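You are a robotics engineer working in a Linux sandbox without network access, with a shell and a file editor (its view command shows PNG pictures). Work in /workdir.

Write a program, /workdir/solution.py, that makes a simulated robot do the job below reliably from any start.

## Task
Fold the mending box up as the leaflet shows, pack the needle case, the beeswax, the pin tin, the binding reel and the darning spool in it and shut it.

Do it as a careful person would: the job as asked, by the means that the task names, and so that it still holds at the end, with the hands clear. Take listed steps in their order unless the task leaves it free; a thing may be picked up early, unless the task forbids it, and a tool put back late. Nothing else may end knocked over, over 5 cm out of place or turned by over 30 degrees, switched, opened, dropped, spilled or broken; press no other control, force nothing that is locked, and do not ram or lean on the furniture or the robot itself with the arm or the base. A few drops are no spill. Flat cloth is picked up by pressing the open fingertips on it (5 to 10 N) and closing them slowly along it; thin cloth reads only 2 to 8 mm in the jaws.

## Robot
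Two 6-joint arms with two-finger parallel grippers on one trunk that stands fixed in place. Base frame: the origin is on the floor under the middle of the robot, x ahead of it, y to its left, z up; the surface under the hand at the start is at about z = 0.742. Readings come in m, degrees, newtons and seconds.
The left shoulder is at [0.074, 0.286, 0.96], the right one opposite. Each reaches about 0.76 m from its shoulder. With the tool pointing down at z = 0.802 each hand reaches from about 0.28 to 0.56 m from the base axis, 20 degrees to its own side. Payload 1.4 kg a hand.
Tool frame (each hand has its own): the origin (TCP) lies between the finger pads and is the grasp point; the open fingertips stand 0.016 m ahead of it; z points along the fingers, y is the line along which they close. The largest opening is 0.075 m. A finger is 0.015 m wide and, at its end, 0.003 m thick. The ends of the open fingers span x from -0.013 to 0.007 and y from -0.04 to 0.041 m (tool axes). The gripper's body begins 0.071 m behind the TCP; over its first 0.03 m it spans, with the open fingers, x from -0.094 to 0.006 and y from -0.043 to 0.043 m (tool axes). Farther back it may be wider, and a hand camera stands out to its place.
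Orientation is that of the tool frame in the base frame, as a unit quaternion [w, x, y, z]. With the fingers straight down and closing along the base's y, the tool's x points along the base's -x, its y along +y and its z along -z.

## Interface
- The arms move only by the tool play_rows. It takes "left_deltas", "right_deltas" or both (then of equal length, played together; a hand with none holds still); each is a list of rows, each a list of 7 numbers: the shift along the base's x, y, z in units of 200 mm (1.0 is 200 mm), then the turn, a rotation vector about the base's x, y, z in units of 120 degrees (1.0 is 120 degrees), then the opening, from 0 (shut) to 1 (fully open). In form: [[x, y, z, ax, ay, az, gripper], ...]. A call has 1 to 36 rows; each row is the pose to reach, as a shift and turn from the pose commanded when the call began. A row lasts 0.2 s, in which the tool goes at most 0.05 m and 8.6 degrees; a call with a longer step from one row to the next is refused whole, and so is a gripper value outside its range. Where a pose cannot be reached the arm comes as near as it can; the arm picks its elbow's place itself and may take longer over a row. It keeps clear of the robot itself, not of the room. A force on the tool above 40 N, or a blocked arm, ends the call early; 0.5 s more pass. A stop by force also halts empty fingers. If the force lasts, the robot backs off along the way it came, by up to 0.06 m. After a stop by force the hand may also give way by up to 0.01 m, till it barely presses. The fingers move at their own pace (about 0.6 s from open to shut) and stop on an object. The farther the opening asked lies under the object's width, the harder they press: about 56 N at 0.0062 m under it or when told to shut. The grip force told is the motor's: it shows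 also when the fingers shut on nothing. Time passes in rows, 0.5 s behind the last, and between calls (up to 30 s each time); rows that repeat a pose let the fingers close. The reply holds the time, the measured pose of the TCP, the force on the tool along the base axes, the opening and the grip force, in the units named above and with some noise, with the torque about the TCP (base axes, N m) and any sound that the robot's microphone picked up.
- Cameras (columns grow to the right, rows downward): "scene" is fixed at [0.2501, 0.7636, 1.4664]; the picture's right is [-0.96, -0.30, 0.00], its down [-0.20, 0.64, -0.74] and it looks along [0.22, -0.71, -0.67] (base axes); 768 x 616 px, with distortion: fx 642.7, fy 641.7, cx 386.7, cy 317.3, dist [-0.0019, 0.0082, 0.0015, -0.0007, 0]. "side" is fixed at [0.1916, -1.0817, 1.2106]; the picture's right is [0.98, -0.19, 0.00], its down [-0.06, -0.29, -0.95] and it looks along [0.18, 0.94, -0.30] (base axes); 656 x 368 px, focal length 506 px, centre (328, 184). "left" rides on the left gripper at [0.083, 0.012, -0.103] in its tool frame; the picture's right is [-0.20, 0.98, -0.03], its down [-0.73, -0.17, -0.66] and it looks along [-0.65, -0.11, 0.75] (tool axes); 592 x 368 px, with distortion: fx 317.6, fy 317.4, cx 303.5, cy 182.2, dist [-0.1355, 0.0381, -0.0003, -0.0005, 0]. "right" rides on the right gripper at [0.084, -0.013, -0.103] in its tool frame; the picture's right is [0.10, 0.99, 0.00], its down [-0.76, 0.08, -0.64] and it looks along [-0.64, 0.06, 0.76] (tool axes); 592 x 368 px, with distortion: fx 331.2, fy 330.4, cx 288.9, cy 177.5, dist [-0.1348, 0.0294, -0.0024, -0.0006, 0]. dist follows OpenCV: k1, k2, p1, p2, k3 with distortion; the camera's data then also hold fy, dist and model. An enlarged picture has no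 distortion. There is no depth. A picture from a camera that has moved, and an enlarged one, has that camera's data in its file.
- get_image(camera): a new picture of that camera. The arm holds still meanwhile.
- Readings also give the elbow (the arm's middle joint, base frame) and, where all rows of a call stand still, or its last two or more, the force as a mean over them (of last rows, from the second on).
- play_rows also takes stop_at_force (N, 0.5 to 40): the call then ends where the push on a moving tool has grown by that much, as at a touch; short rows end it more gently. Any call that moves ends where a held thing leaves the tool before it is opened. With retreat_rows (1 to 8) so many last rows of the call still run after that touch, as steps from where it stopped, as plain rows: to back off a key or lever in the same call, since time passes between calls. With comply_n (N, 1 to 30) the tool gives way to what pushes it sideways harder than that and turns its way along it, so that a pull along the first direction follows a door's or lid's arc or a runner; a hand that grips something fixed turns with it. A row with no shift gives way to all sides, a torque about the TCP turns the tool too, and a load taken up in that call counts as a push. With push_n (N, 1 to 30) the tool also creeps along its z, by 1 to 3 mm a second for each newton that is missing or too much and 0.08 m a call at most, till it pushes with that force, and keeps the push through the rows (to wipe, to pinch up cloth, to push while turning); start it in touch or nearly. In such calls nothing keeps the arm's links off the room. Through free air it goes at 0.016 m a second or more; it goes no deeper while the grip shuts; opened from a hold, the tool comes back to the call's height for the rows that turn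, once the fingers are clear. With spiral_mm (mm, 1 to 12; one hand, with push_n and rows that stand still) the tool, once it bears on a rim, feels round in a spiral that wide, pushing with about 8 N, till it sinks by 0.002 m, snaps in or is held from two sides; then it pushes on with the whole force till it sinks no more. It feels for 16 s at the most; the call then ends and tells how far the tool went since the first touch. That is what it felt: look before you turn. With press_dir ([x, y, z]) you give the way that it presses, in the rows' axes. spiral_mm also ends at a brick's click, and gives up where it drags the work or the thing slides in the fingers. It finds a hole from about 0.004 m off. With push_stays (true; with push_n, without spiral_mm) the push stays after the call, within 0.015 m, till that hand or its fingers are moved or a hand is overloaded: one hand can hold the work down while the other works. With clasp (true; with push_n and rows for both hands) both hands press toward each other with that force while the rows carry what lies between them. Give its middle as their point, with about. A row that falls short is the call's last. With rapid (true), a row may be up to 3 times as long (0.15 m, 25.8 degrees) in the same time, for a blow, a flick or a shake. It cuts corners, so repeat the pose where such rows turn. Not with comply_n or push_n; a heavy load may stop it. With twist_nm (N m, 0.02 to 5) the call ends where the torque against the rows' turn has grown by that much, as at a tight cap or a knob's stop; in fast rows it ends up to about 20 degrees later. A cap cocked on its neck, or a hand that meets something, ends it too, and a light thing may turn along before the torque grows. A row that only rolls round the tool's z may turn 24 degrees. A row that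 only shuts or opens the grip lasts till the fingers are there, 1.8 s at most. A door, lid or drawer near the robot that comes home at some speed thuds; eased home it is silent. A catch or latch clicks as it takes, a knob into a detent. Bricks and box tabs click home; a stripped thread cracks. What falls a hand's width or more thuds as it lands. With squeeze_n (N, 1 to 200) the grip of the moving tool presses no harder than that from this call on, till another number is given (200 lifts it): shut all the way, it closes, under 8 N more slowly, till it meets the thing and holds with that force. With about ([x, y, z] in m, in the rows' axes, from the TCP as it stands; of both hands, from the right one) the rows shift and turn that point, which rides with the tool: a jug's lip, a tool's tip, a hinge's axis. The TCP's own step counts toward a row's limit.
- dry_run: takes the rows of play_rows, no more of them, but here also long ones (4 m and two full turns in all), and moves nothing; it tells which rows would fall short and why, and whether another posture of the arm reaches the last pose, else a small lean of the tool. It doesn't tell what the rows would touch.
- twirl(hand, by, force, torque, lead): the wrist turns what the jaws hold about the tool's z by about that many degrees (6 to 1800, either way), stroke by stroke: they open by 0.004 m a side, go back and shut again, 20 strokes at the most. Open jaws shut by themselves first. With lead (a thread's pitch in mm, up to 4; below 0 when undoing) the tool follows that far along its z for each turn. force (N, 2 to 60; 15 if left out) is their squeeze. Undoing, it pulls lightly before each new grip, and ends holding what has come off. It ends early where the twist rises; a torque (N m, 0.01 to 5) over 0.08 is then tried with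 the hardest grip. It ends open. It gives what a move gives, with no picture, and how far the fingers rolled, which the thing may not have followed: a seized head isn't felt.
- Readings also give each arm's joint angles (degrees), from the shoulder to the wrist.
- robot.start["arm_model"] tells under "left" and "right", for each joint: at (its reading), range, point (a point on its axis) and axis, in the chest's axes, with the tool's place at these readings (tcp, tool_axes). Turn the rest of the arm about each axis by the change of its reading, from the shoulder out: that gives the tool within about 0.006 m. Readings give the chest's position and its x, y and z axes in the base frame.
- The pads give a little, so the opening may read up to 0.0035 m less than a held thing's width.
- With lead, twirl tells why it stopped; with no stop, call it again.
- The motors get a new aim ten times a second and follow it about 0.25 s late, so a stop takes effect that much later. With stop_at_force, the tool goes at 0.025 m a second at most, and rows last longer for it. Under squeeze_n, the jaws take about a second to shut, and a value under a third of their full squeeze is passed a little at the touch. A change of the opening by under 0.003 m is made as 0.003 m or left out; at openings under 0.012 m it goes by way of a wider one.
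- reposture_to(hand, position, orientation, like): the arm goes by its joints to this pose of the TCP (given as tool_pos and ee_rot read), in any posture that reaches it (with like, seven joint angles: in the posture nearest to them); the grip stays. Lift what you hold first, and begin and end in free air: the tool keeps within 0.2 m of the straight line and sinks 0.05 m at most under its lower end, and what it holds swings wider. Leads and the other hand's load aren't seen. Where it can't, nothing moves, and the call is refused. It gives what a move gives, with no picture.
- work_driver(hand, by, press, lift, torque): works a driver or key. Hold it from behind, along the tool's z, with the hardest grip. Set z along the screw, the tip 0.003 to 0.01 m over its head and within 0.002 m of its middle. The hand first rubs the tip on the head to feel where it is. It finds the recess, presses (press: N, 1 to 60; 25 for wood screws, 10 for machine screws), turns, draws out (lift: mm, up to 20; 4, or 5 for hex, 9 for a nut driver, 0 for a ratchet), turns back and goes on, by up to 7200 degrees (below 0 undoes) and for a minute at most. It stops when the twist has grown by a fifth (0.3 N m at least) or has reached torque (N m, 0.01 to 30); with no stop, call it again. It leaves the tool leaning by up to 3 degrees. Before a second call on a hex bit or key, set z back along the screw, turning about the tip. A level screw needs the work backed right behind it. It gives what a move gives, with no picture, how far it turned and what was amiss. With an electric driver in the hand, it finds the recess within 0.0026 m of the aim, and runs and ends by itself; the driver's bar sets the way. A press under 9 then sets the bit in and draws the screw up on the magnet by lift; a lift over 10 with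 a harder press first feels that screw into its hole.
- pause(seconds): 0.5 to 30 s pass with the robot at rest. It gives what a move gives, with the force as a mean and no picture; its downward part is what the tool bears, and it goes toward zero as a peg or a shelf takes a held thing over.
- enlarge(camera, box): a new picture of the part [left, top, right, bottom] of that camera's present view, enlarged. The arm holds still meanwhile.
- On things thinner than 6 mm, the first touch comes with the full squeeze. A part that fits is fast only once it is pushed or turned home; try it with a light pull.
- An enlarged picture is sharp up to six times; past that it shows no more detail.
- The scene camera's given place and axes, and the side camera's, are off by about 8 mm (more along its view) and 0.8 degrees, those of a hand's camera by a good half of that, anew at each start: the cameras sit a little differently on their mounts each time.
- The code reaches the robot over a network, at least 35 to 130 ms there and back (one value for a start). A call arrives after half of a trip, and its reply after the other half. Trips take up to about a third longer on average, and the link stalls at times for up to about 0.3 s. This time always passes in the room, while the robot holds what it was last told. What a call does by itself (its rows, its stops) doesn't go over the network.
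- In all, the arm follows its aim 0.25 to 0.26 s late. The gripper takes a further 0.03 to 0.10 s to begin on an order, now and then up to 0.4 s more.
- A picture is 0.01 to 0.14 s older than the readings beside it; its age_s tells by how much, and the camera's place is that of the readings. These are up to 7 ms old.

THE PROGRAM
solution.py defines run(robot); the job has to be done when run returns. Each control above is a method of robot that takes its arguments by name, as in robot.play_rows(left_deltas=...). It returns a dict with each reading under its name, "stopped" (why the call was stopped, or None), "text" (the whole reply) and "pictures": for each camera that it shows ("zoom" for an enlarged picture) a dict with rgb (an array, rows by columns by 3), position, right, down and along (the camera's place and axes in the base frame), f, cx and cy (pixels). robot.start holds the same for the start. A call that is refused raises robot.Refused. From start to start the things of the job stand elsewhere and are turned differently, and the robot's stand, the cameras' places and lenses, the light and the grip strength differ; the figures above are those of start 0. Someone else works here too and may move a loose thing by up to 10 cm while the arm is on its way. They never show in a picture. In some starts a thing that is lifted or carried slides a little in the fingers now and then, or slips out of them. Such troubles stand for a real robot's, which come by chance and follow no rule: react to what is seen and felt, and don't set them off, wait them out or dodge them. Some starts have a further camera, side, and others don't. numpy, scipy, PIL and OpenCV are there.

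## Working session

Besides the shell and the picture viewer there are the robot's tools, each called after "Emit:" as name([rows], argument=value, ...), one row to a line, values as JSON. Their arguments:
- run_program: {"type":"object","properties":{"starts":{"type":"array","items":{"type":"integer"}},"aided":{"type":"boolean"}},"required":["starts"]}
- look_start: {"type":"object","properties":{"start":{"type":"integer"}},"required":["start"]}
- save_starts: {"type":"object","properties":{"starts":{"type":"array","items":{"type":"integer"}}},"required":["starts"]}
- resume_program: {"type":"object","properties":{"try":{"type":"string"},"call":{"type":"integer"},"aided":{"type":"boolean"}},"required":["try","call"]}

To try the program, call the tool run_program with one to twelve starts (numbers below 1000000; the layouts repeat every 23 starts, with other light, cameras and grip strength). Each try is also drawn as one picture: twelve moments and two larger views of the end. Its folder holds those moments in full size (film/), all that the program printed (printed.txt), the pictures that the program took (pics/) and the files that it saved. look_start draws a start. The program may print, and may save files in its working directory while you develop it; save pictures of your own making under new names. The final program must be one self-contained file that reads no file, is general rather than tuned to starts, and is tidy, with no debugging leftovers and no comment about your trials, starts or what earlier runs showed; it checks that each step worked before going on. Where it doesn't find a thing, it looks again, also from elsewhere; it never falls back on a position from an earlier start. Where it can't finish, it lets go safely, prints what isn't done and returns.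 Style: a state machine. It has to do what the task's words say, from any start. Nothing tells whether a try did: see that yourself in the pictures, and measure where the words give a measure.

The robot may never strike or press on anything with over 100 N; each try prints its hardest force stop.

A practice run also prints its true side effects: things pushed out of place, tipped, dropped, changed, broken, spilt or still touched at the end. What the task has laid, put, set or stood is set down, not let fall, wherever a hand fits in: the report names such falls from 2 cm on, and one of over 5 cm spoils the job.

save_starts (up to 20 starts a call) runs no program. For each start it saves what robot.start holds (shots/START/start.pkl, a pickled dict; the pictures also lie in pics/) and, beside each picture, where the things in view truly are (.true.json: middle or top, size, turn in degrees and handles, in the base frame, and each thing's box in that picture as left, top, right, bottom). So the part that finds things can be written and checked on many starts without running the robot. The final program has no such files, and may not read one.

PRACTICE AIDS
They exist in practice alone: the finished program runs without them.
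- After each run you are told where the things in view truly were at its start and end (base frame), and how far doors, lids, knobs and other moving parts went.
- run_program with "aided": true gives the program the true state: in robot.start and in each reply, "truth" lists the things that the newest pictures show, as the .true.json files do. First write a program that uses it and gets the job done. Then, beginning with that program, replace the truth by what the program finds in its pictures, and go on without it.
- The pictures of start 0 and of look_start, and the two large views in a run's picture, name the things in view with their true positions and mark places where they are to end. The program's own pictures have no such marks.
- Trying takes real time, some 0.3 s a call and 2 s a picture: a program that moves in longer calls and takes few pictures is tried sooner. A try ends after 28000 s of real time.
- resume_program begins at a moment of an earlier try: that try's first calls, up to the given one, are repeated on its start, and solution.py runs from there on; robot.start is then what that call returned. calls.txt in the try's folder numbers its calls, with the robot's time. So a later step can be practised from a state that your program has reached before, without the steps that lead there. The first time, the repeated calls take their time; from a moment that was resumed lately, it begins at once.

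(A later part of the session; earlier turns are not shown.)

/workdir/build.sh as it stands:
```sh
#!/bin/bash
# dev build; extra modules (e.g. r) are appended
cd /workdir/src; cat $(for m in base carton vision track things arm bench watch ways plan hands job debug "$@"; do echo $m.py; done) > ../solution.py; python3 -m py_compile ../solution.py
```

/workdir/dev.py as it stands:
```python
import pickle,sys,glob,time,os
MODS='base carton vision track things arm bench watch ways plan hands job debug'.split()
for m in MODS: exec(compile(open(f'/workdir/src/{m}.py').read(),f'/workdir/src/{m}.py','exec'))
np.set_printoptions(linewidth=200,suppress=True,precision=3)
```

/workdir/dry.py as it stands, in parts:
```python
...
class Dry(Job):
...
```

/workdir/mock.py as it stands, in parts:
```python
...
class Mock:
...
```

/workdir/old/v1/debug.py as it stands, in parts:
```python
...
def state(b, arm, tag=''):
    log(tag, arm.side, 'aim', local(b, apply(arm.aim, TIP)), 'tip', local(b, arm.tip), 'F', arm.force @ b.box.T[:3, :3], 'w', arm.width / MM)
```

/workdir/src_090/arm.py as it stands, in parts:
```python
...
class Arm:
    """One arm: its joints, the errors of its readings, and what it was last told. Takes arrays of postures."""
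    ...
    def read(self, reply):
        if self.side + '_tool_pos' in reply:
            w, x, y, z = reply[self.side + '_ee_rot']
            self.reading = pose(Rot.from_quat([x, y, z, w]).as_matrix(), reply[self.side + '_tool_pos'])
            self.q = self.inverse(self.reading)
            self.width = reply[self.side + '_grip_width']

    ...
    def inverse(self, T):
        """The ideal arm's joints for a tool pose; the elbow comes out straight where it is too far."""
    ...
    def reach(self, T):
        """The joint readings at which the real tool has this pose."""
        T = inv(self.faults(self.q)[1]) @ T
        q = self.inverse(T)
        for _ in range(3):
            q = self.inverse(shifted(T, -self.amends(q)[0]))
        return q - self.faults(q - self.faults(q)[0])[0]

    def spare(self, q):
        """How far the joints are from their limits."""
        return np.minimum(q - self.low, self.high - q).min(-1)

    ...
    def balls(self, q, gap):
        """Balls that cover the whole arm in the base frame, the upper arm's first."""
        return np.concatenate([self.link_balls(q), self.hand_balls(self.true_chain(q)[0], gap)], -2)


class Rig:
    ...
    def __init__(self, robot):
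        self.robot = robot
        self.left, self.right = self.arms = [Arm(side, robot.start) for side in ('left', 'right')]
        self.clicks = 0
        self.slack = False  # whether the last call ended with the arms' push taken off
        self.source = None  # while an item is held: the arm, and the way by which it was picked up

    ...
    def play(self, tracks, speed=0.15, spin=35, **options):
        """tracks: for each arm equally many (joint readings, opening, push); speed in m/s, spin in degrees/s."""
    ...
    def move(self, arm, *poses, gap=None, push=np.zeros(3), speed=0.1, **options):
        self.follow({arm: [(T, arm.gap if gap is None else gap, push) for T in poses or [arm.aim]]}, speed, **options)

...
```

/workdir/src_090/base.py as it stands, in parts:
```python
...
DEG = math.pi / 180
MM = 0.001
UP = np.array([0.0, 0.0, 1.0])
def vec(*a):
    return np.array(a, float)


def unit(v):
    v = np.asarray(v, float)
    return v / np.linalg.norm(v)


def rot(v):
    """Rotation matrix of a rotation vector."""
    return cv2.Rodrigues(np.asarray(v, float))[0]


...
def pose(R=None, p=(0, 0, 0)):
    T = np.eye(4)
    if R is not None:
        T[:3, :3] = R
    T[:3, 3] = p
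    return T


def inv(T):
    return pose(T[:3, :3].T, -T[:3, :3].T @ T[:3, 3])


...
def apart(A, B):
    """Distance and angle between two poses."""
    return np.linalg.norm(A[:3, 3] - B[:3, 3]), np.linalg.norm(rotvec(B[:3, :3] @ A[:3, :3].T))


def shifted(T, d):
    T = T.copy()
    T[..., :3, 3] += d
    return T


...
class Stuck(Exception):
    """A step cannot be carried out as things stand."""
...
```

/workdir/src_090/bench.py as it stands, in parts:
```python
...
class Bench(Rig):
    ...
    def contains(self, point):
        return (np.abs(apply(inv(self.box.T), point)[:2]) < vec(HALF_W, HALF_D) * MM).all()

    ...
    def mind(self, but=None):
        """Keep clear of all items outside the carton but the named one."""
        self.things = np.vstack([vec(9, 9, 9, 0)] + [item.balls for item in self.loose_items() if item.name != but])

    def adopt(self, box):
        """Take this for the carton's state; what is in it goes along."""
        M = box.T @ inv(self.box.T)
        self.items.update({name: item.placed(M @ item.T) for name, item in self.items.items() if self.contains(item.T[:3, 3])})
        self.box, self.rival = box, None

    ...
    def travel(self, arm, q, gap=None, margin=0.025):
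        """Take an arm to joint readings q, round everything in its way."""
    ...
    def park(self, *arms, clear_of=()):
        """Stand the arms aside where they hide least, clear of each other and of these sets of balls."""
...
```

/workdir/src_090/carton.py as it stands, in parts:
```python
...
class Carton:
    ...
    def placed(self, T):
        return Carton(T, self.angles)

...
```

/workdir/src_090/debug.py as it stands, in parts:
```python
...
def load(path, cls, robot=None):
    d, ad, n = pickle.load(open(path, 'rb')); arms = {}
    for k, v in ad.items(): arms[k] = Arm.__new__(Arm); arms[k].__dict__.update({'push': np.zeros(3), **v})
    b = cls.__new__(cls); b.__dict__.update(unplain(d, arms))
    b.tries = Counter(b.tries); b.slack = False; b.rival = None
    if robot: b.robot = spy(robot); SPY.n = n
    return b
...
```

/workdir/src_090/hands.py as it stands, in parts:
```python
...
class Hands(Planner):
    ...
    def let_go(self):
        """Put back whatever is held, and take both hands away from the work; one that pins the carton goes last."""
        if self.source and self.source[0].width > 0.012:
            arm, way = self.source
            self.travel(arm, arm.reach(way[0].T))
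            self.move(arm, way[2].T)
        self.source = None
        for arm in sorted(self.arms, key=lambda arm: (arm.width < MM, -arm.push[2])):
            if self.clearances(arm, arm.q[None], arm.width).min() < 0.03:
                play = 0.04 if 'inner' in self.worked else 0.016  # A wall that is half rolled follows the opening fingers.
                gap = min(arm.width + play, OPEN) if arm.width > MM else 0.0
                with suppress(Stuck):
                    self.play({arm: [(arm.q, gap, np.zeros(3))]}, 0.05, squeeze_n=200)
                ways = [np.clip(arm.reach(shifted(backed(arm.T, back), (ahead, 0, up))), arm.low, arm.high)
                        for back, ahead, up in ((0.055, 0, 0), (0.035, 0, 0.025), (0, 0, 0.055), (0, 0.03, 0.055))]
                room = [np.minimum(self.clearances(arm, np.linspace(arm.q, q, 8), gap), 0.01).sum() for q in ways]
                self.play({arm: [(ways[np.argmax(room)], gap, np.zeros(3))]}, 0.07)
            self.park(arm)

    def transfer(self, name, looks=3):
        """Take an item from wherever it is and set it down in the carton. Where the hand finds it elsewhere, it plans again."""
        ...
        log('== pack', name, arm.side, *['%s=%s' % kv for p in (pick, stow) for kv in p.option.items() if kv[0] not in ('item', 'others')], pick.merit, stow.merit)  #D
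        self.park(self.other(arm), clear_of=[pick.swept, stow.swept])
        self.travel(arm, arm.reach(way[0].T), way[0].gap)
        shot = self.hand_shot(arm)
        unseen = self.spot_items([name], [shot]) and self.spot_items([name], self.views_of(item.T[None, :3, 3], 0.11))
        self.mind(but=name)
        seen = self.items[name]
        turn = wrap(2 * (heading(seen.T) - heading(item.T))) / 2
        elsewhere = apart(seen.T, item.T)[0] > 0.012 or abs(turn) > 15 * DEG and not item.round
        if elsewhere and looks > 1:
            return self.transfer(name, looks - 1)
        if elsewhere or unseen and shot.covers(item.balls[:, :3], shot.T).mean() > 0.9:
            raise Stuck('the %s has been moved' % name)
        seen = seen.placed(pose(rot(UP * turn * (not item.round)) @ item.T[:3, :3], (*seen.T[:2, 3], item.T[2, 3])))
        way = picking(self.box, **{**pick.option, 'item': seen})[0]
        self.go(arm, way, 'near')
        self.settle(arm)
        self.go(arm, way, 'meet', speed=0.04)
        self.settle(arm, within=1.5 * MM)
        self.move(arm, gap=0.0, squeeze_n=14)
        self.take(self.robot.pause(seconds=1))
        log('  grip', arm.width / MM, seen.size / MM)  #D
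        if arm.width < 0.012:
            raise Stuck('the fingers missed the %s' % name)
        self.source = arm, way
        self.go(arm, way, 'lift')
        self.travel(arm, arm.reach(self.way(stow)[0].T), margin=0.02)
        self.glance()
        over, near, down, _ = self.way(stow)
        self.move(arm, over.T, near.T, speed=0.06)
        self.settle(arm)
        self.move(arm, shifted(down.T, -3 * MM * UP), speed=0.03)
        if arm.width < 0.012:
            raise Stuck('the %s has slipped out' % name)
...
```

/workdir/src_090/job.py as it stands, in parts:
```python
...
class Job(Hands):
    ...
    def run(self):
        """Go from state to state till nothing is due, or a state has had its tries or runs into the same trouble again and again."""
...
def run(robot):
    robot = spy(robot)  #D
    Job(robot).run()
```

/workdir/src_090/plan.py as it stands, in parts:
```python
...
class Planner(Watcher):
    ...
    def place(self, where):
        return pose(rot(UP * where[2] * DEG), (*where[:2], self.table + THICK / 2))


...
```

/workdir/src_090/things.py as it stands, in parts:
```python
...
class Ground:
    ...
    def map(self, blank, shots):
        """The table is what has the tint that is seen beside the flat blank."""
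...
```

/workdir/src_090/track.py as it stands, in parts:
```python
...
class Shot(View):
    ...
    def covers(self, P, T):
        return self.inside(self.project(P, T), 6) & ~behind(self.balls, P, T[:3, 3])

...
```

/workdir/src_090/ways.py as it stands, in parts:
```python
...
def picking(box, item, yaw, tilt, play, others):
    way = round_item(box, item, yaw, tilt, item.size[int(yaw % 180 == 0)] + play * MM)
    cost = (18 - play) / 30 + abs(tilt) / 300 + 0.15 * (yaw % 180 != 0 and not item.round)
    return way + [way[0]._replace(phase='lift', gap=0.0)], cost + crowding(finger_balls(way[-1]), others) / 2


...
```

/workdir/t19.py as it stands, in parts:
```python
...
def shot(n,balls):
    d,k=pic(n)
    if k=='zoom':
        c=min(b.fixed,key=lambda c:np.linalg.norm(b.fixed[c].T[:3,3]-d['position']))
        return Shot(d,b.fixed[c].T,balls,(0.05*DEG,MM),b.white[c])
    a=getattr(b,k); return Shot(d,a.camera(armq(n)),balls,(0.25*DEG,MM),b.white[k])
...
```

```bash
cd /workdir && cat > t25.py <<'E'
from dev import *
import json
st=pickle.load(open('shots/358/start.pkl','rb')); a=Arm('left',st)
j=json.load(open('runs/092_start358/pics/784_left.json'))
C=pose(Rot.from_matrix(np.column_stack([j['right'],j['down'],j['along']])).as_matrix(),j['position'])
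T=C@inv(a.mount); q=a.inverse(T); print(T, q/DEG, a.low/DEG, a.high/DEG, a.spare(q)/DEG)
out=unit((T[:3,3]-a.base)*(1,1,0))
for d in (0,2,4,6,10): print(d, a.spare(a.inverse(shifted(T,out*d*MM)))/DEG, a.spare(a.inverse(shifted(T,out*d*MM-UP*.012)))/DEG)
E
python3 t25.py
cat > fuzz.py <<'E'
# packing only, with the items seen a little elsewhere from close by; optional injected troubles
import sys
from dry import *
class Fz(Dry):
    def states(s): return super().states()[:11]
    def seek_items(s,n):
        s.park(*s.arms)
        for k in n:
            if not s.contains(s.items[k].T[:3,3]): s.items[k]=s.items[k].placed(shifted(s.true[k],s.off_[k]))
        s.mind(); return []
    def spot_items(s,n,sh,t=()):
        for k in n:
            if not s.contains(s.items[k].T[:3,3]): s.items[k]=s.items[k].placed(shifted(s.true[k],s.rg.normal(size=3)*(1.5*MM,1.5*MM,0)))
        s.mind(); return []
if __name__=='__main__':
  for n in map(int,sys.argv[1:]):
    os.makedirs('/tmp/fz/%d'%n,exist_ok=True); os.chdir('/tmp/fz/%d'%n); os.system('rm -f log.txt')
    m=dev.Mock(pickle.load(open('/workdir/shots/%d/start.pkl'%(n%23),'rb'))); m.Refused=KeyboardInterrupt
    b=load('/tmp/dry/%d/ck_pack_items.pkl'%(n%23),Fz,m); m.adopt(b); b.rg=np.random.default_rng(n)
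    if n==358: b.box=b.box.placed(b.place((.412,.287,-109)))
    b.true={k:i.T for k,i in b.items.items()}; b.off_={k:vec(-6,4,0)*MM for k in b.items}
    t=time.time(); b.run(); L=open('log.txt').read()
    print('#',n,'cpu %.0f'%(time.time()-t),'plans',L.count('== pack'),'stuck',L.count('STUCK'),'held' if b.source else '',flush=True)
E
(python3 fuzz.py 358 0 1 2 3 4 5 6 7 8 9 10 > /tmp/fz_a.txt 2>&1 & python3 fuzz.py 11 12 13 14 15 16 17 18 19 20 21 22 > /tmp/fz_b.txt 2>&1; wait); cat /tmp/fz_a.txt /tmp/fz_b.txt | grep -v "^The box"
```

```text
[[-0.522  0.726  0.447  0.462]
 [ 0.58   0.687 -0.438 -0.194]
 [-0.625  0.031 -0.78   0.82 ]
 [ 0.     0.     0.     1.   ]] [51.905 70.956 35.417 35.113 94.68   3.038] [-146.5  -86.5   27.   -86.5   12.  -116.5] [171.5 116.5 173.5  86.5 168.  116.5] 8.416718050464027
0 8.416718050464027 10.265686931509062
2 5.936519180048968 7.99241975139716
4 3.08714032908588 5.447737461369494
6 -0.3746869017686849 2.5004259984494817
10 -13.226108943101913 -6.523890676274747
Not done: pack the items.
Trouble in trying to pack the items: the left hand cannot reach.
Trouble in trying to clear the hands: the left hand cannot reach.
# 358 cpu 1 plans 1 stuck 8 held
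# 0 cpu 9 plans 5 stuck 0 
# 1 cpu 7 plans 5 stuck 0 
# 2 cpu 17 plans 5 stuck 0 
# 3 cpu 6 plans 5 stuck 0 
# 4 cpu 4 plans 5 stuck 0 
# 5 cpu 3 plans 5 stuck 0 
# 6 cpu 4 plans 5 stuck 0 
# 7 cpu 4 plans 5 stuck 0 
# 8 cpu 7 plans 5 stuck 0 
# 9 cpu 4 plans 6 stuck 1 
# 10 cpu 6 plans 5 stuck 0 
# 11 cpu 11 plans 5 stuck 0 
# 12 cpu 3 plans 5 stuck 0 
# 13 cpu 4 plans 6 stuck 0 
# 14 cpu 4 plans 5 stuck 0 
# 15 cpu 11 plans 8 stuck 3 
# 16 cpu 5 plans 5 stuck 0 
# 17 cpu 4 plans 5 stuck 0 
# 18 cpu 4 plans 5 stuck 0 
# 19 cpu 9 plans 5 stuck 0 
# 20 cpu 4 plans 5 stuck 0 
# 21 cpu 98 plans 6 stuck 1 
# 22 cpu 4 plans 5 stuck 0 
```

```bash
cd /workdir && python3 - <<'E'
p='src/hands.py'; s=open(p).read()
a='''            arm, way = self.source
            self.travel(arm, arm.reach(way[0].T))
            self.move(arm, way[2].T)
'''
b='''            arm, (over, *down) = self.source
            self.travel(arm, over)
            self.play({arm: [(q, arm.gap, np.zeros(3)) for q in down]}, 0.04)
'''
assert s.count(a)==1; s=s.replace(a,b)
a='''        elsewhere = apart(seen.T, item.T)[0] > 0.012 or abs(turn) > 15 * DEG and not item.round
        if elsewhere and looks > 1:
            return self.transfer(name, looks - 1)
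        if elsewhere or unseen and shot.covers(item.balls[:, :3], shot.T).mean() > 0.9:
            raise Stuck('the %s has been moved' % name)
        seen = seen.placed(pose(rot(UP * turn * (not item.round)) @ item.T[:3, :3], (*seen.T[:2, 3], item.T[2, 3])))
        way = picking(self.box, **{**pick.option, 'item': seen})[0]
'''
b='''        elsewhere = apart(seen.T, item.T)[0] > 0.012 or abs(turn) > 15 * DEG and not item.round
        seen = seen.placed(pose(rot(UP * turn * (not item.round)) @ item.T[:3, :3], (*seen.T[:2, 3], item.T[2, 3])))
        way = picking(self.box, **{**pick.option, 'item': seen})[0]
        descent = arm.reach(np.array([s.T for s in way[:3]]))
        elsewhere |= arm.spare(descent).min() < DEG  # For a stretched arm a few millimetres are too much.
        if elsewhere and looks > 1:
            log('  replan', arm.spare(descent) / DEG)  #D
            return self.transfer(name, looks - 1)
        if elsewhere or unseen and shot.covers(item.balls[:, :3], shot.T).mean() > 0.9:
            raise Stuck('the %s is not where it was seen' % name)
'''
assert s.count(a)==1; s=s.replace(a,b)
a="        self.source = arm, way\n"; assert s.count(a)==1; s=s.replace(a,"        self.source = arm, descent\n")
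open(p,'w').write(s)
p='src/arm.py'; s=open(p).read()
a="the arm, and the way by which it was picked up"; assert s.count(a)==1
open(p,'w').write(s.replace(a,"the arm, and the postures in which it came down to it"))
E
(python3 fuzz.py 358 0 1 2 3 4 5 6 7 8 9 10 22 20 19 18 17 > /tmp/fz_a.txt 2>&1 & python3 fuzz.py 11 12 13 14 15 16 21 > /tmp/fz_b.txt 2>&1; wait); cat /tmp/fz_a.txt /tmp/fz_b.txt | grep -v "^The box"; grep -h "STUCK\|replan" /tmp/fz/*/log.txt; cut -c1-200 /tmp/fz/358/log.txt
```

```text
# 358 cpu 4 plans 6 stuck 0 
# 0 cpu 8 plans 5 stuck 0 
# 1 cpu 6 plans 5 stuck 0 
# 2 cpu 17 plans 5 stuck 0 
# 3 cpu 6 plans 5 stuck 0 
# 4 cpu 5 plans 5 stuck 0 
# 5 cpu 3 plans 5 stuck 0 
# 6 cpu 4 plans 5 stuck 0 
# 7 cpu 5 plans 5 stuck 0 
# 8 cpu 8 plans 5 stuck 0 
# 9 cpu 4 plans 6 stuck 0 
# 10 cpu 6 plans 5 stuck 0 
# 22 cpu 5 plans 6 stuck 0 
# 20 cpu 4 plans 5 stuck 0 
# 19 cpu 9 plans 5 stuck 0 
# 18 cpu 4 plans 5 stuck 0 
# 17 cpu 4 plans 5 stuck 0 
# 11 cpu 9 plans 5 stuck 0 
# 12 cpu 3 plans 5 stuck 0 
# 13 cpu 4 plans 6 stuck 0 
# 14 cpu 3 plans 5 stuck 0 
# 15 cpu 8 plans 6 stuck 0 
# 16 cpu 5 plans 5 stuck 0 
# 21 cpu 39 plans 6 stuck 0 
[332 3s]   replan [36.932 36.928 36.926]
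[381 98s]   replan [-3.876  6.98   9.778]
[420 130s]   replan [-2.037  8.01  10.859]
[382 60s]   replan [ 0.191  7.421 11.727]
[332 5s]   replan [-8.11   2.452  4.396]
[392 83s]   replan [-2.206  6.613  8.846]
[330 0s] SAVED pack_items
[330 0s] == pack binding reel left yaw=255 tilt=-42 play=18 yaw=0 tilt=-42 slot=(0, 2) turn=0 0.73 0.86
[332 5s]   replan [-8.11   2.452  4.396]
[332 5s] == pack binding reel right yaw=225 tilt=-42 play=18 yaw=0 tilt=-42 slot=(46, 31) turn=0 0.85 0.39
[339 19s]   grip 30.0 [38. 38. 20.]
[346 39s] == pack pin tin left yaw=150 tilt=-30 play=18 yaw=0 tilt=-30 slot=(0, 2) turn=0 0.89 0.9
[352 49s]   grip 30.0 [38. 38. 21.]
[359 64s] == pack darning spool left yaw=195 tilt=-42 play=18 yaw=0 tilt=-42 slot=(46, -27) turn=0 0.85 0.44
[365 75s]   grip 30.0 [30. 30. 30.]
[372 90s] == pack beeswax left yaw=90 tilt=-30 play=18 yaw=90 tilt=-30 slot=(-46, -27) turn=300 0.74 0.8
[378 100s]   grip 30.0 [45.  28.5 20.5]
[385 119s] == pack needle case left yaw=90 tilt=-30 play=18 yaw=90 tilt=-30 slot=(-46, 31) turn=210 0.74 0.8
[391 129s]   grip 30.0 [50. 30. 18.]
[401 149s] END | TRUE None None None 
```

```bash
cd /workdir && cat > fuzz2.py <<'E'
# whole job on the kinematic mock with random stops
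import sys
from dry import *
class Bad(dev.Mock):
    def play_rows(s,**kw):
        before={k:v for k,v in s.state.items()}
        r=super().play_rows(**kw)
        if s.rg.random()<s.p:
            if s.rg.random()<.5: s.state.update(before)
            for side in ('left','right'):
                w,x,y,z=s.state[side+'_ee_rot']; s.cmd[side]=pose(Rot.from_quat([x,y,z,w]).as_matrix(),s.state[side+'_tool_pos'])
            return dict(s.state,stopped='force %d'%s.rg.integers(9999))
        return r
for a in sys.argv[1:]:
    n,ck,p=a.split(':'); n=int(n)
    os.makedirs('/tmp/fz2/%d'%n,exist_ok=True); os.chdir('/tmp/fz2/%d'%n); os.system('rm -f log.txt')
    m=Bad(pickle.load(open('/workdir/shots/%d/start.pkl'%(n%23),'rb'))); m.Refused=KeyboardInterrupt; m.rg=np.random.default_rng(n); m.p=float(p)
    b=load('/tmp/dry/%d/ck_%s.pkl'%(n%23,ck),Dry,m); m.adopt(b)
    if ck=='pack_items': b.__class__=type('P',(Dry,),dict(states=lambda s:Dry.states(s)[:11]))
    t=time.time(); b.run(); L=open('log.txt').read()
    print('#',n,'cpu %.0f'%(time.time()-t),'stuck',L.count('STUCK'),'held' if b.source else '',flush=True)
E
rm -rf /tmp/fz2; (timeout 400 python3 fuzz2.py $(for i in $(seq 0 22); do echo $i:pack_items:0.06; done) 36:raise_side:0.015 > /tmp/fz_a.txt 2>&1 & timeout 400 python3 fuzz2.py 23:raise_side:0.015 29:raise_side:0.015 40:raise_side:0.015 > /tmp/fz_b.txt 2>&1; wait); cat /tmp/fz_a.txt /tmp/fz_b.txt | grep -v "^The box\|cut short"; grep "STUCK" /tmp/fz2/*/log.txt | grep -v "cut short" | cut -c1-200
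```

```text
# 0 cpu 14 stuck 8 
# 1 cpu 13 stuck 4 
# 2 cpu 141 stuck 12 
# 3 cpu 7 stuck 4 
# 4 cpu 5 stuck 1 
# 5 cpu 13 stuck 5 
# 6 cpu 141 stuck 7 
# 23 cpu 92 stuck 4 
# 29 cpu 174 stuck 4 
/tmp/fz2/40/log.txt:[347 796s] STUCK pack the items there is no room for the hands
/tmp/fz2/6/log.txt:[382 147s] STUCK pack the items there is no room for the hands
/tmp/fz2/6/log.txt:[382 147s] STUCK pack the items there is no room for the hands
/tmp/fz2/7/log.txt:[431 161s] STUCK pack the items there is no room for the hands
/tmp/fz2/7/log.txt:[431 161s] STUCK pack the items there is no room for the hands
```

```bash
cd /workdir && cat > src/e4.py <<'E'

DONE = set()
_glance = Job.glance
def glance(b, *arms):
    if b.source and len(b.packed) >= 3 and len(b.packed) not in DONE:
        DONE.add(len(b.packed)); raise Stuck('injected')
    return _glance(b, *arms)
Job.glance = glance
E
./build.sh e4; (nohup python3 fuzz2.py 7:pack_items:0.06 40:raise_side:0.015 $(for i in $(seq 8 22); do echo $i:pack_items:0.04; done) > /tmp/fz_a.txt 2>&1 &)
```

```text
(no output)
```

Emit:
run_program(starts=[358,427,429,435])

```text
start 358: the program ran to its end; ended at 1804 s after 1001 calls; force stops 0; side effects: pb needles broken; picture: runs/094_start358/film.png
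truly, at the start (base frame, m): mending box middle [0.473, 0.153, 0.747], turned 33.0 degrees; needle case middle [0.399, -0.18, 0.763], turned 40.0 degrees; mending box inside top [0.472, 0.155, 0.748], turned 33.0 degrees; beeswax middle [0.412, -0.118, 0.764], turned -23.0 degrees; pin tin middle [0.474, -0.137, 0.764], turned -2.0 degrees; binding reel middle [0.525, -0.177, 0.764], turned -115.0 degrees; darning spool middle [0.453, -0.211, 0.768], turned -62.0 degrees; mending box left side middle [0.378, 0.091, 0.747], turned to 0.0 degrees (shut 90.0, open 0.0); mending box left back ear middle [0.325, 0.173, 0.747], turned to 0.0 degrees (shut 90.0, open 0.0); mending box left front ear middle [0.434, 0.007, 0.747], turned to -0.0 degrees (shut 90.0, open 0.0); mending box left lid wing middle [0.28, 0.259, 0.747], turned to 0.0 degrees (shut 90.0, open 0.0); notions board middle [0.459, -0.164, 0.75], turned -94.0 degrees; mending box back wall middle [0.419, 0.235, 0.747], turned to -0.0 degrees (shut 90.0, open 0.0); mending box front wall middle [0.527, 0.071, 0.747], turned to -0.0 degrees (shut 90.0, open 0.0); mending box wall top middle [0.541, 0.051, 0.747], turned to -0.0 degrees (shut 90.0, open 0.0); mending box lid middle [0.368, 0.313, 0.747], turned to -0.0 degrees (shut 90.0, open 0.0)
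truly, at the end (base frame, m): mending box middle [0.412, 0.25, 0.747], turned -142.0 degrees; needle case middle [0.459, 0.256, 0.757], turned 68.0 degrees; mending box inside top [0.413, 0.249, 0.748], turned -142.0 degrees; beeswax middle [0.432, 0.302, 0.758], turned 158.0 degrees; pin tin middle [0.413, 0.252, 0.758], turned -82.0 degrees; binding reel middle [0.361, 0.244, 0.758], turned -62.0 degrees; darning spool middle [0.394, 0.195, 0.762], turned 49.0 degrees; mending box wall top middle [0.367, 0.308, 0.791], turned to 80.6 degrees (shut 90.0, open 0.0); mending box front wall middle [0.365, 0.311, 0.769], turned to 89.4 degrees (shut 90.0, open 0.0); mending box inner wall middle [0.369, 0.305, 0.77], turned to 98.4 degrees (shut 90.0, open 0.0); mending box lid flap middle [0.372, 0.302, 0.769], turned to 85.4 degrees (shut 90.0, open 0.0); mending box left front ear middle [0.418, 0.348, 0.769], turned to 89.5 degrees (shut 90.0, open 0.0); mending box lid middle [0.416, 0.244, 0.788], turned to 94.2 degrees (shut 90.0, open 0.0); mending box right side middle [0.339, 0.194, 0.769], turned to 89.4 degrees (shut 90.0, open 0.0); mending box right lid wing middle [0.345, 0.193, 0.772], turned to 88.3 degrees (shut 90.0, open 0.0); mending box left lid wing middle [0.484, 0.3, 0.772], turned to 87.9 degrees (shut 90.0, open 0.0)
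truly, parts that move: mending box left side turns from 90 (shut) to 0 (open) degrees: 0 at the start, -0.2 to 142.9 on the way, 89.4 at the end; mending box left back ear turns from 90 (shut) to 0 (open) degrees: 0 at the start, -12.2 to 153.6 on the way, 89.6 at the end; mending box left front ear turns from 90 (shut) to 0 (open) degrees: -0 at the start, -0.9 to 153.7 on the way, 89.5 at the end; mending box left lid wing turns from 90 (shut) to 0 (open) degrees: 0 at the start, 0 to 147.9 on the way, 87.9 at the end; mending box back wall turns from 90 (shut) to 0 (open) degrees: -0 at the start, -1.2 to 90.6 on the way, 87.2 at the end; mending box front wall turns from 90 (shut) to 0 (open) degrees: -0 at the start, -0 to 90.9 on the way, 89.4 at the end; mending box wall top turns from 90 (shut) to 0 (open) degrees: -0 at the start, -0 to 98.1 on the way, 80.6 at the end; mending box lid turns from 90 (shut) to 0 (open) degrees: -0 at the start, -1.4 to 94.2 on the way, 94.2 at the end
The box is folded, packed and shut.

start 427: the program ran to its end; ended at 1772 s after 970 calls; force stops 0; side effects: none; picture: runs/094_start427/film.png
truly, at the start (base frame, m): mending box middle [0.473, 0.153, 0.747], turned 33.0 degrees; needle case middle [0.399, -0.18, 0.763], turned 40.0 degrees; mending box inside top [0.472, 0.155, 0.748], turned 33.0 degrees; beeswax middle [0.412, -0.118, 0.764], turned -24.0 degrees; pin tin middle [0.474, -0.137, 0.764], turned -2.0 degrees; binding reel middle [0.525, -0.177, 0.764], turned -115.0 degrees; darning spool middle [0.453, -0.211, 0.768], turned -62.0 degrees; notions board middle [0.459, -0.164, 0.75], turned -94.0 degrees; mending box left back ear middle [0.325, 0.173, 0.747], turned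 to 0.0 degrees (shut 90.0, open 0.0); mending box left side middle [0.379, 0.091, 0.747], turned to 0.0 degrees (shut 90.0, open 0.0); mending box left lid wing middle [0.28, 0.258, 0.747], turned to 0.0 degrees (shut 90.0, open 0.0); mending box left front ear middle [0.434, 0.007, 0.747], turned to -0.0 degrees (shut 90.0, open 0.0); mending box back wall middle [0.419, 0.235, 0.747], turned to -0.0 degrees (shut 90.0, open 0.0); mending box lid middle [0.368, 0.313, 0.747], turned to -0.0 degrees (shut 90.0, open 0.0); mending box inner wall middle [0.554, 0.03, 0.747], turned to 0.0 degrees (shut 90.0, open 0.0); mending box front wall middle [0.527, 0.071, 0.747], turned to -0.0 degrees (shut 90.0, open 0.0)
truly, at the end (base frame, m): mending box middle [0.424, 0.173, 0.747], turned -138.0 degrees; needle case middle [0.44, 0.223, 0.757], turned 42.0 degrees; mending box inside top [0.426, 0.172, 0.748], turned -138.0 degrees; beeswax middle [0.481, 0.18, 0.758], turned 42.0 degrees; pin tin middle [0.412, 0.121, 0.758], turned 89.0 degrees; binding reel middle [0.376, 0.162, 0.758], turned 77.0 degrees; darning spool middle [0.425, 0.17, 0.762], turned 56.0 degrees; mending box wall top middle [0.375, 0.228, 0.79], turned to 86.3 degrees (shut 90.0, open 0.0); mending box front wall middle [0.373, 0.231, 0.769], turned to 89.3 degrees (shut 90.0, open 0.0); mending box inner wall middle [0.378, 0.225, 0.769], turned to 92.7 degrees (shut 90.0, open 0.0); mending box lid flap middle [0.381, 0.222, 0.769], turned to 85.1 degrees (shut 90.0, open 0.0); mending box right front ear middle [0.327, 0.185, 0.769], turned to 89.5 degrees (shut 90.0, open 0.0); mending box lid middle [0.429, 0.168, 0.788], turned to 94.5 degrees (shut 90.0, open 0.0)
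truly, parts that move: mending box left back ear turns from 90 (shut) to 0 (open) degrees: 0 at the start, -13.3 to 149.1 on the way, 89.4 at the end; mending box left side turns from 90 (shut) to 0 (open) degrees: 0 at the start, 0 to 142.3 on the way, 89.4 at the end; mending box left lid wing turns from 90 (shut) to 0 (open) degrees: 0 at the start, 0 to 149 on the way, 88.2 at the end; mending box left front ear turns from 90 (shut) to 0 (open) degrees: -0 at the start, -10.1 to 154.6 on the way, 89.5 at the end; mending box back wall turns from 90 (shut) to 0 (open) degrees: -0 at the start, -1.1 to 90.6 on the way, 87.2 at the end; mending box lid turns from 90 (shut) to 0 (open) degrees: -0 at the start, -1.6 to 94.5 on the way, 94.5 at the end; mending box inner wall turns from 90 (shut) to 0 (open) degrees: 0 at the start, 0 to 109.4 on the way, 92.7 at the end; mending box front wall turns from 90 (shut) to 0 (open) degrees: -0 at the start, -0 to 91.2 on the way, 89.3 at the end
The box is folded, packed and shut.

start 429: the program ran to its end; ended at 1648 s after 948 calls; force stops 0; side effects: none; picture: runs/094_start429/film.png
truly, at the start (base frame, m): mending box middle [0.429, 0.131, 0.738], turned -84.0 degrees; needle case middle [0.561, -0.161, 0.755], turned -140.0 degrees; mending box inside top [0.431, 0.131, 0.74], turned -84.0 degrees; beeswax middle [0.521, -0.253, 0.755], turned -96.0 degrees; pin tin middle [0.437, -0.237, 0.756], turned -166.0 degrees; binding reel middle [0.414, -0.116, 0.756], turned 93.0 degrees; darning spool middle [0.47, -0.139, 0.76], turned 156.0 degrees; mending box inner wall middle [0.282, 0.115, 0.738], turned to 0.0 degrees (shut 90.0, open 0.0); mending box wall top middle [0.307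, 0.117, 0.738], turned to -0.0 degrees (shut 90.0, open 0.0); mending box front wall middle [0.331, 0.12, 0.738], turned to -0.0 degrees (shut 90.0, open 0.0); mending box right front ear middle [0.342, 0.008, 0.738], turned to -0.0 degrees (shut 90.0, open 0.0); notions board middle [0.486, -0.185, 0.741], turned 50.0 degrees; mending box left front ear middle [0.317, 0.232, 0.738], turned to -0.0 degrees (shut 90.0, open 0.0); mending box right side middle [0.442, 0.019, 0.738], turned to 0.0 degrees (shut 90.0, open 0.0); mending box left side middle [0.416, 0.244, 0.738], turned to 0.0 degrees (shut 90.0, open 0.0); mending box back wall middle [0.527, 0.142, 0.738], turned to -0.0 degrees (shut 90.0, open 0.0)
truly, at the end (base frame, m): mending box middle [0.419, 0.2, 0.738], turned -138.0 degrees; needle case middle [0.368, 0.19, 0.749], turned -137.0 degrees; mending box inside top [0.42, 0.199, 0.74], turned -138.0 degrees; beeswax middle [0.422, 0.199, 0.749], turned -78.0 degrees; pin tin middle [0.436, 0.25, 0.75], turned -95.0 degrees; binding reel middle [0.408, 0.146, 0.75], turned 29.0 degrees; darning spool middle [0.469, 0.213, 0.754], turned 108.0 degrees; mending box wall top middle [0.37, 0.255, 0.782], turned to 81.9 degrees (shut 90.0, open 0.0); mending box front wall middle [0.367, 0.257, 0.76], turned to 89.4 degrees (shut 90.0, open 0.0); mending box inner wall middle [0.372, 0.252, 0.761], turned to 97.0 degrees (shut 90.0, open 0.0); mending box right front ear middle [0.322, 0.211, 0.76], turned to 89.5 degrees (shut 90.0, open 0.0); mending box lid flap middle [0.375, 0.248, 0.761], turned to 85.3 degrees (shut 90.0, open 0.0); mending box left front ear middle [0.418, 0.298, 0.76], turned to 89.5 degrees (shut 90.0, open 0.0); mending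 box lid middle [0.424, 0.195, 0.78], turned to 94.2 degrees (shut 90.0, open 0.0); mending box right side middle [0.351, 0.138, 0.76], turned to 89.4 degrees (shut 90.0, open 0.0); mending box right lid wing middle [0.358, 0.138, 0.763], turned to 88.5 degrees (shut 90.0, open 0.0)
truly, parts that move: mending box inner wall turns from 90 (shut) to 0 (open) degrees: 0 at the start, 0 to 109.9 on the way, 97 at the end; mending box wall top turns from 90 (shut) to 0 (open) degrees: -0 at the start, -0 to 97.9 on the way, 81.9 at the end; mending box front wall turns from 90 (shut) to 0 (open) degrees: -0 at the start, -0.1 to 90.8 on the way, 89.4 at the end; mending box right front ear turns from 90 (shut) to 0 (open) degrees: -0 at the start, -14.1 to 148.9 on the way, 89.5 at the end; mending box left front ear turns from 90 (shut) to 0 (open) degrees: -0 at the start, -6.1 to 147.7 on the way, 89.5 at the end; mending box right side turns from 90 (shut) to 0 (open) degrees: 0 at the start, 0 to 144 on the way, 89.4 at the end; mending box left side turns from 90 (shut) to 0 (open) degrees: 0 at the start, 0 to 143.9 on the way, 89.4 at the end; mending box back wall turns from 90 (shut) to 0 (open) degrees: -0 at the start, -1.4 to 90.6 on the way, 87.1 at the end
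The box is folded, packed and shut.

start 435: the program ran to its end; ended at 1698 s after 983 calls; force stops 0; side effects: none; picture: runs/094_start435/film.png
truly, at the start (base frame, m): mending box middle [0.307, 0.326, 0.74], turned -86.0 degrees; needle case middle [0.523, -0.055, 0.757], turned 166.0 degrees; mending box inside top [0.309, 0.326, 0.741], turned -86.0 degrees; beeswax middle [0.425, -0.105, 0.757], turned 150.0 degrees; pin tin middle [0.404, -0.001, 0.758], turned 119.0 degrees; binding reel middle [0.428, 0.043, 0.756], turned -106.0 degrees; darning spool middle [0.508, -0.005, 0.762], turned -179.0 degrees; mending box right side middle [0.314, 0.213, 0.74], turned to 0.0 degrees (shut 90.0, open 0.0); mending box right back ear middle [0.412, 0.219, 0.74], turned to 0.0 degrees (shut 90.0, open 0.0); mending box right front ear middle [0.214, 0.206, 0.74], turned to -0.0 degrees (shut 90.0, open 0.0); mending box back wall middle [0.405, 0.332, 0.74], turned to -0.0 degrees (shut 90.0, open 0.0); mending box front wall middle [0.209, 0.319, 0.74], turned to -0.0 degrees (shut 90.0, open 0.0); mending box wall top middle [0.184, 0.317, 0.74], turned to -0.0 degrees (shut 90.0, open 0.0); mending box right lid wing middle [0.507, 0.235, 0.74], turned to 0.0 degrees (shut 90.0, open 0.0); mending box inner wall middle [0.16, 0.316, 0.74], turned to 0.0 degrees (shut 90.0, open 0.0); mending box lid middle [0.498, 0.338, 0.74], turned to 0.0 degrees (shut 90.0, open 0.0)
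truly, at the end (base frame, m): mending box middle [0.388, 0.304, 0.74], turned -148.0 degrees; needle case middle [0.369, 0.252, 0.751], turned 31.0 degrees; mending box inside top [0.389, 0.302, 0.741], turned -148.0 degrees; beeswax middle [0.445, 0.303, 0.751], turned -148.0 degrees; pin tin middle [0.334, 0.301, 0.753], turned 90.0 degrees; binding reel middle [0.414, 0.352, 0.751], turned 31.0 degrees; darning spool middle [0.395, 0.303, 0.756], turned -56.0 degrees; mending box wall top middle [0.349, 0.366, 0.783], turned to 82.0 degrees (shut 90.0, open 0.0); mending box right front ear middle [0.294, 0.333, 0.762], turned to 89.5 degrees (shut 90.0, open 0.0); mending box front wall middle [0.347, 0.369, 0.761], turned to 89.4 degrees (shut 90.0, open 0.0); mending box inner wall middle [0.351, 0.363, 0.763], turned to 97.0 degrees (shut 90.0, open 0.0); mending box lid flap middle [0.354, 0.359, 0.761], turned to 85.0 degrees (shut 90.0, open 0.0); mending box left front ear middle [0.404, 0.4, 0.762], turned to 89.5 degrees (shut 90.0, open 0.0); mending box right side middle [0.309, 0.256, 0.761], turned to 89.4 degrees (shut 90.0, open 0.0); mending box right lid wing middle [0.316, 0.254, 0.764], turned to 88.2 degrees (shut 90.0, open 0.0); mending box lid middle [0.391, 0.298, 0.781], turned to 94.5 degrees (shut 90.0, open 0.0)
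truly, parts that move: mending box right side turns from 90 (shut) to 0 (open) degrees: 0 at the start, 0 to 144.8 on the way, 89.4 at the end; mending box right back ear turns from 90 (shut) to 0 (open) degrees: 0 at the start, -16.5 to 148.9 on the way, 89.5 at the end; mending box right front ear turns from 90 (shut) to 0 (open) degrees: -0 at the start, -8.1 to 150.7 on the way, 89.5 at the end; mending box back wall turns from 90 (shut) to 0 (open) degrees: -0 at the start, -1.1 to 90.6 on the way, 87.2 at the end; mending box front wall turns from 90 (shut) to 0 (open) degrees: -0 at the start, -0.3 to 90.9 on the way, 89.4 at the end; mending box wall top turns from 90 (shut) to 0 (open) degrees: -0 at the start, -0 to 98.7 on the way, 82 at the end; mending box right lid wing turns from 90 (shut) to 0 (open) degrees: 0 at the start, 0 to 148.4 on the way, 88.2 at the end; mending box inner wall turns from 90 (shut) to 0 (open) degrees: 0 at the start, 0 to 109.6 on the way, 97 at the end
The box is folded, packed and shut.
```

```bash
cd /workdir; for s in 358 427 429 435; do echo "--- $s"; sed -n '/SAVED pack_items/,$p' runs/094_start$s/log.txt | cut -c1-170 | grep -v "glance\|survey\|SAVED"; done; cat /tmp/fz_a.txt | grep -v "^The box\|cut short"; grep -n squeeze_n src/hands.py
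```

```text
--- 358
[730 1359s] == pack binding reel right yaw=120 tilt=-42 play=18 yaw=0 tilt=-42 slot=(0, 2) turn=0 0.86 0.86
[734 1372s]   replan [14.4  20.67 23.78]
[734 1372s] == pack binding reel right yaw=165 tilt=-30 play=18 yaw=0 tilt=-30 slot=(46, -27) turn=0 0.9 0.76
[745 1386s]   grip 40.0 [38.52 38.52 20.27]
[760 1408s] == pack pin tin left yaw=150 tilt=-42 play=18 yaw=0 tilt=-42 slot=(0, 2) turn=210 0.81 0.86
[770 1430s]   grip 38.5 [38.28 38.28 21.15]
[783 1450s] == pack darning spool left yaw=135 tilt=-42 play=18 yaw=0 tilt=-42 slot=(-46, 31) turn=300 0.59 0.61
[785 1458s]   replan [-12.33   1.22   4.54]
[785 1458s] == pack darning spool right yaw=105 tilt=-42 play=18 yaw=0 tilt=-42 slot=(46, 31) turn=0 0.78 0.51
[794 1476s]   grip 26.5 [29.11 29.11 29.11]
[807 1499s] == pack beeswax left yaw=270 tilt=-42 play=18 yaw=90 tilt=-42 slot=(-46, 31) turn=210 0.69 0.46
[818 1517s]   grip 43.5 [45.34 28.71 20.65]
[820 1524s] STUCK pack the items injected
[829 1538s] == pack beeswax left yaw=90 tilt=15 play=18 yaw=90 tilt=15 slot=(-46, -27) turn=120 0.55 0.77
[840 1558s]   grip 43.5 [45.07 28.54 20.53]
[855 1581s] == pack needle case left yaw=90 tilt=-30 play=18 yaw=90 tilt=-30 slot=(-46, 31) turn=210 0.71 0.8
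[868 1600s]   grip 47.8 [51.25 30.75 18.45]
[870 1606s] STUCK pack the items injected
[873 1613s]   REPLY ['heard: crack']
[879 1620s] == pack needle case left yaw=90 tilt=-30 play=18 yaw=90 tilt=-30 slot=(-46, 31) turn=210 0.69 0.72
[891 1639s]   grip 42.5 [49.75 29.85 17.91]
[908 1667s] place [   0.42    0.24 -142.27] 0.64 4.0 0.04
[908 1667s] == carrying left panel=sideL along=-40 angle=0 skew=0 flip=-1 1.0
[925 1691s] == steadying left depth=8 skew=0 flip=-1 0.9
[935 1703s] == lid_push right x=0 tilt=52 bearing=120 roll=-30 0.8
[960 1734s]   lowered 273 0.88 
[960 1734s] == tucking left x=0 skew=0 flip=-1 spring=1.3 1.0
[1001 1804s] END | TRUE None None None 
--- 427
[688 1285s] == pack binding reel right yaw=300 tilt=0 play=18 yaw=0 tilt=0 slot=(46, -27) turn=270 0.98 1.0
[696 1312s]   grip 39.7 [38.7  38.7  20.37]
[710 1334s] == pack pin tin right yaw=195 tilt=0 play=18 yaw=0 tilt=0 slot=(46, 31) turn=60 0.97 0.96
[719 1354s]   grip 38.7 [38.24 38.24 21.13]
[734 1378s] == pack darning spool right yaw=105 tilt=-30 play=18 yaw=0 tilt=-30 slot=(0, 2) turn=0 0.83 0.9
[742 1400s]   grip 26.9 [28.22 28.22 28.22]
[757 1423s] == pack beeswax right yaw=0 tilt=-30 play=18 yaw=0 tilt=-30 slot=(-46, -27) turn=0 0.73 0.9
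[768 1443s]   grip 27.5 [44.32 28.07 20.19]
[770 1448s] STUCK pack the items injected
[782 1468s] == pack beeswax right yaw=0 tilt=-30 play=18 yaw=0 tilt=-30 slot=(-46, 31) turn=0 0.76 0.85
[784 1474s]   replan [55.52 55.5  55.49]
[784 1474s] == pack beeswax right yaw=180 tilt=-30 play=18 yaw=0 tilt=-30 slot=(-46, 31) turn=0 0.77 0.85
[786 1477s]   replan [56.52 56.51 56.5 ]
[786 1477s] == pack beeswax right yaw=180 tilt=-30 play=18 yaw=0 tilt=-30 slot=(-46, 31) turn=0 0.77 0.85
[796 1490s]   grip 27.5 [44.27 28.04 20.17]
[811 1512s] == pack needle case right yaw=180 tilt=-30 play=18 yaw=0 tilt=-30 slot=(-46, -27) turn=0 0.85 0.9
[822 1527s]   grip 28.5 [50.97 30.58 18.35]
[824 1532s] STUCK pack the items injected
[836 1555s] == pack needle case right yaw=180 tilt=-30 play=18 yaw=0 tilt=-30 slot=(-46, -27) turn=0 0.77 0.84
[847 1570s]   grip 26.9 [50.27 30.16 18.1 ]
[872 1622s] place [   0.42    0.16 -138.28] 0.62 5.46 0.05
[872 1622s] == carrying left panel=sideL along=-40 angle=0 skew=0 flip=-1 1.0
[891 1653s] == steadying left depth=8 skew=0 flip=-1 0.9
[901 1670s] == lid_push right x=0 tilt=52 bearing=120 roll=0 0.8
[922 1698s]   lowered 342 0.95 
[922 1698s] == tucking left x=0 skew=0 flip=-1 spring=1.3 1.0
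[970 1772s] END | TRUE None None None 
--- 429
[653 1205s] place [  0.38   0.28 -93.78] 0.58 6.0 0.06
[653 1205s] == carrying left panel=sideL along=-40 angle=0 skew=0 flip=-1 1.0
[670 1231s] == pack needle case right yaw=180 tilt=-30 play=18 yaw=0 tilt=-30 slot=(46, -27) turn=0 0.88 0.74
[681 1248s]   grip 28.5 [50.31 30.19 18.11]
[695 1268s] == pack beeswax right yaw=90 tilt=-42 play=18 yaw=90 tilt=-42 slot=(0, 2) turn=240 0.65 0.76
[705 1287s]   grip 44.9 [44.91 28.44 20.46]
[718 1309s] == pack darning spool left yaw=180 tilt=-42 play=18 yaw=0 tilt=-42 slot=(-46, 31) turn=270 0.8 0.76
[727 1325s]   grip 26.5 [29.61 29.61 29.61]
[741 1344s] == pack binding reel left yaw=75 tilt=-30 play=18 yaw=0 tilt=-30 slot=(46, 31) turn=180 0.9 0.79
[752 1360s]   grip 38.2 [38.3  38.3  20.16]
[754 1364s] STUCK pack the items injected
[763 1376s] == pack binding reel left yaw=105 tilt=-30 play=18 yaw=0 tilt=-30 slot=(46, 31) turn=180 0.88 0.72
[774 1393s]   grip 38.2 [38.16 38.16 20.09]
[789 1414s] place [  0.34   0.2  -93.06] 0.63 4.83 0.02
[789 1414s] == carrying left panel=sideL along=-40 angle=0 skew=0 flip=-1 1.0
[805 1433s] == pack pin tin right yaw=285 tilt=-30 play=18 yaw=0 tilt=-30 slot=(-46, -27) turn=0 0.87 0.74
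[816 1448s]   grip 36.7 [36.82 36.82 20.35]
[818 1454s] STUCK pack the items injected
[827 1468s] == pack pin tin right yaw=150 tilt=-30 play=18 yaw=0 tilt=-30 slot=(-46, -27) turn=0 0.88 0.74
[835 1480s]   grip 37.1 [37.97 37.97 20.98]
[855 1510s] place [   0.42    0.2  -137.82] 0.59 7.66 0.09
[855 1510s] == carrying left panel=sideL along=-40 angle=0 skew=0 flip=-1 1.0
[871 1544s] == steadying left depth=8 skew=0 flip=-1 0.9
[877 1554s] == lid_push right x=0 tilt=52 bearing=120 roll=-30 0.8
[878 1559s]    astray right [8.67 0.3 ] [3.11 1.56 5.24]
[902 1584s]   lowered 391 0.88 
[902 1584s] == tucking left x=0 skew=0 flip=-1 spring=1.3 1.0
[948 1644s] END | TRUE None None None 
--- 435
[718 1262s] == pack darning spool left yaw=90 tilt=-30 play=18 yaw=0 tilt=-30 slot=(0, 2) turn=0 0.88 0.9
[729 1284s]   grip 29.0 [29.51 29.51 29.51]
[744 1306s] == pack needle case left yaw=0 tilt=-30 play=18 yaw=0 tilt=-30 slot=(46, 31) turn=180 0.89 0.84
[755 1326s]   grip 28.4 [50.79 30.48 18.29]
[769 1346s] == pack binding reel left yaw=75 tilt=0 play=18 yaw=0 tilt=0 slot=(-46, -27) turn=0 0.94 1.0
[781 1366s]   grip 34.7 [36.91 36.91 19.42]
[796 1388s] == pack pin tin left yaw=30 tilt=0 play=18 yaw=0 tilt=0 slot=(46, -27) turn=180 1.0 1.0
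[807 1407s]   grip 37.3 [37.58 37.58 20.77]
[809 1411s] STUCK pack the items injected
[818 1425s] == pack pin tin left yaw=60 tilt=0 play=18 yaw=0 tilt=0 slot=(46, -27) turn=180 1.0 0.98
[825 1442s]   grip 37.0 [38.48 38.48 21.27]
[840 1462s] == pack beeswax left yaw=0 tilt=-30 play=18 yaw=0 tilt=-30 slot=(-46, 31) turn=0 0.88 0.9
[852 1481s]   grip 26.4 [44.93 28.46 20.47]
[854 1488s] STUCK pack the items injected
[863 1502s] == pack beeswax left yaw=180 tilt=-30 play=18 yaw=0 tilt=-30 slot=(-46, 31) turn=0 0.76 0.84
[874 1522s]   grip 26.4 [44.87 28.42 20.44]
[893 1548s] place [   0.38    0.28 -149.25] 0.48 14.76 0.08
[893 1548s] == carrying left panel=sideL along=40 angle=0 skew=0 flip=-1 1.0
[910 1598s] == steadying left depth=8 skew=0 flip=-1 0.9
[920 1610s] == lid_push right x=0 tilt=52 bearing=120 roll=-30 0.8
[944 1641s]   lowered 288 0.91 
[944 1641s] == tucking left x=0 skew=0 flip=-1 spring=1.3 1.0
[983 1695s] END | TRUE None None None 
Not done: pack the items.
Trouble in trying to pack the items: there is no room for the hands.
# 7 cpu 188 stuck 11 
Not done: pack the items, shut the lid.
Trouble in trying to pack the items: there is no room for the hands.
# 40 cpu 815 stuck 11 
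# 8 cpu 9 stuck 1 
Not done: pack the items.
Trouble in trying to pack the items: there is no room for the hands.
# 9 cpu 225 stuck 10 
# 10 cpu 8 stuck 0 
# 11 cpu 15 stuck 9 
# 12 cpu 3 stuck 2 
# 13 cpu 5 stuck 4 
Not done: pack the items.
Trouble in trying to pack the items: there is no room for the hands.
# 14 cpu 121 stuck 9 
Not done: pack the items.
Trouble in trying to pack the items: there is no room for the hands.
# 15 cpu 96 stuck 10 
# 16 cpu 5 stuck 2 
# 17 cpu 7 stuck 7 
# 18 cpu 7 stuck 7 
# 19 cpu 39 stuck 2 
# 20 cpu 7 stuck 3 
# 21 cpu 9 stuck 7 
# 22 cpu 4 stuck 1 
157:                    self.move(arm, gap=0.0, squeeze_n=6)
165:                            squeeze_n=6 if step.script is towing and phase != 'leave' else 200)
198:                    self.play({arm: [(arm.q, gap, np.zeros(3))]}, 0.05, squeeze_n=200)
252:        self.move(arm, gap=0.0, squeeze_n=14)
270:        self.move(arm, over.T, speed=0.06, squeeze_n=200)
```

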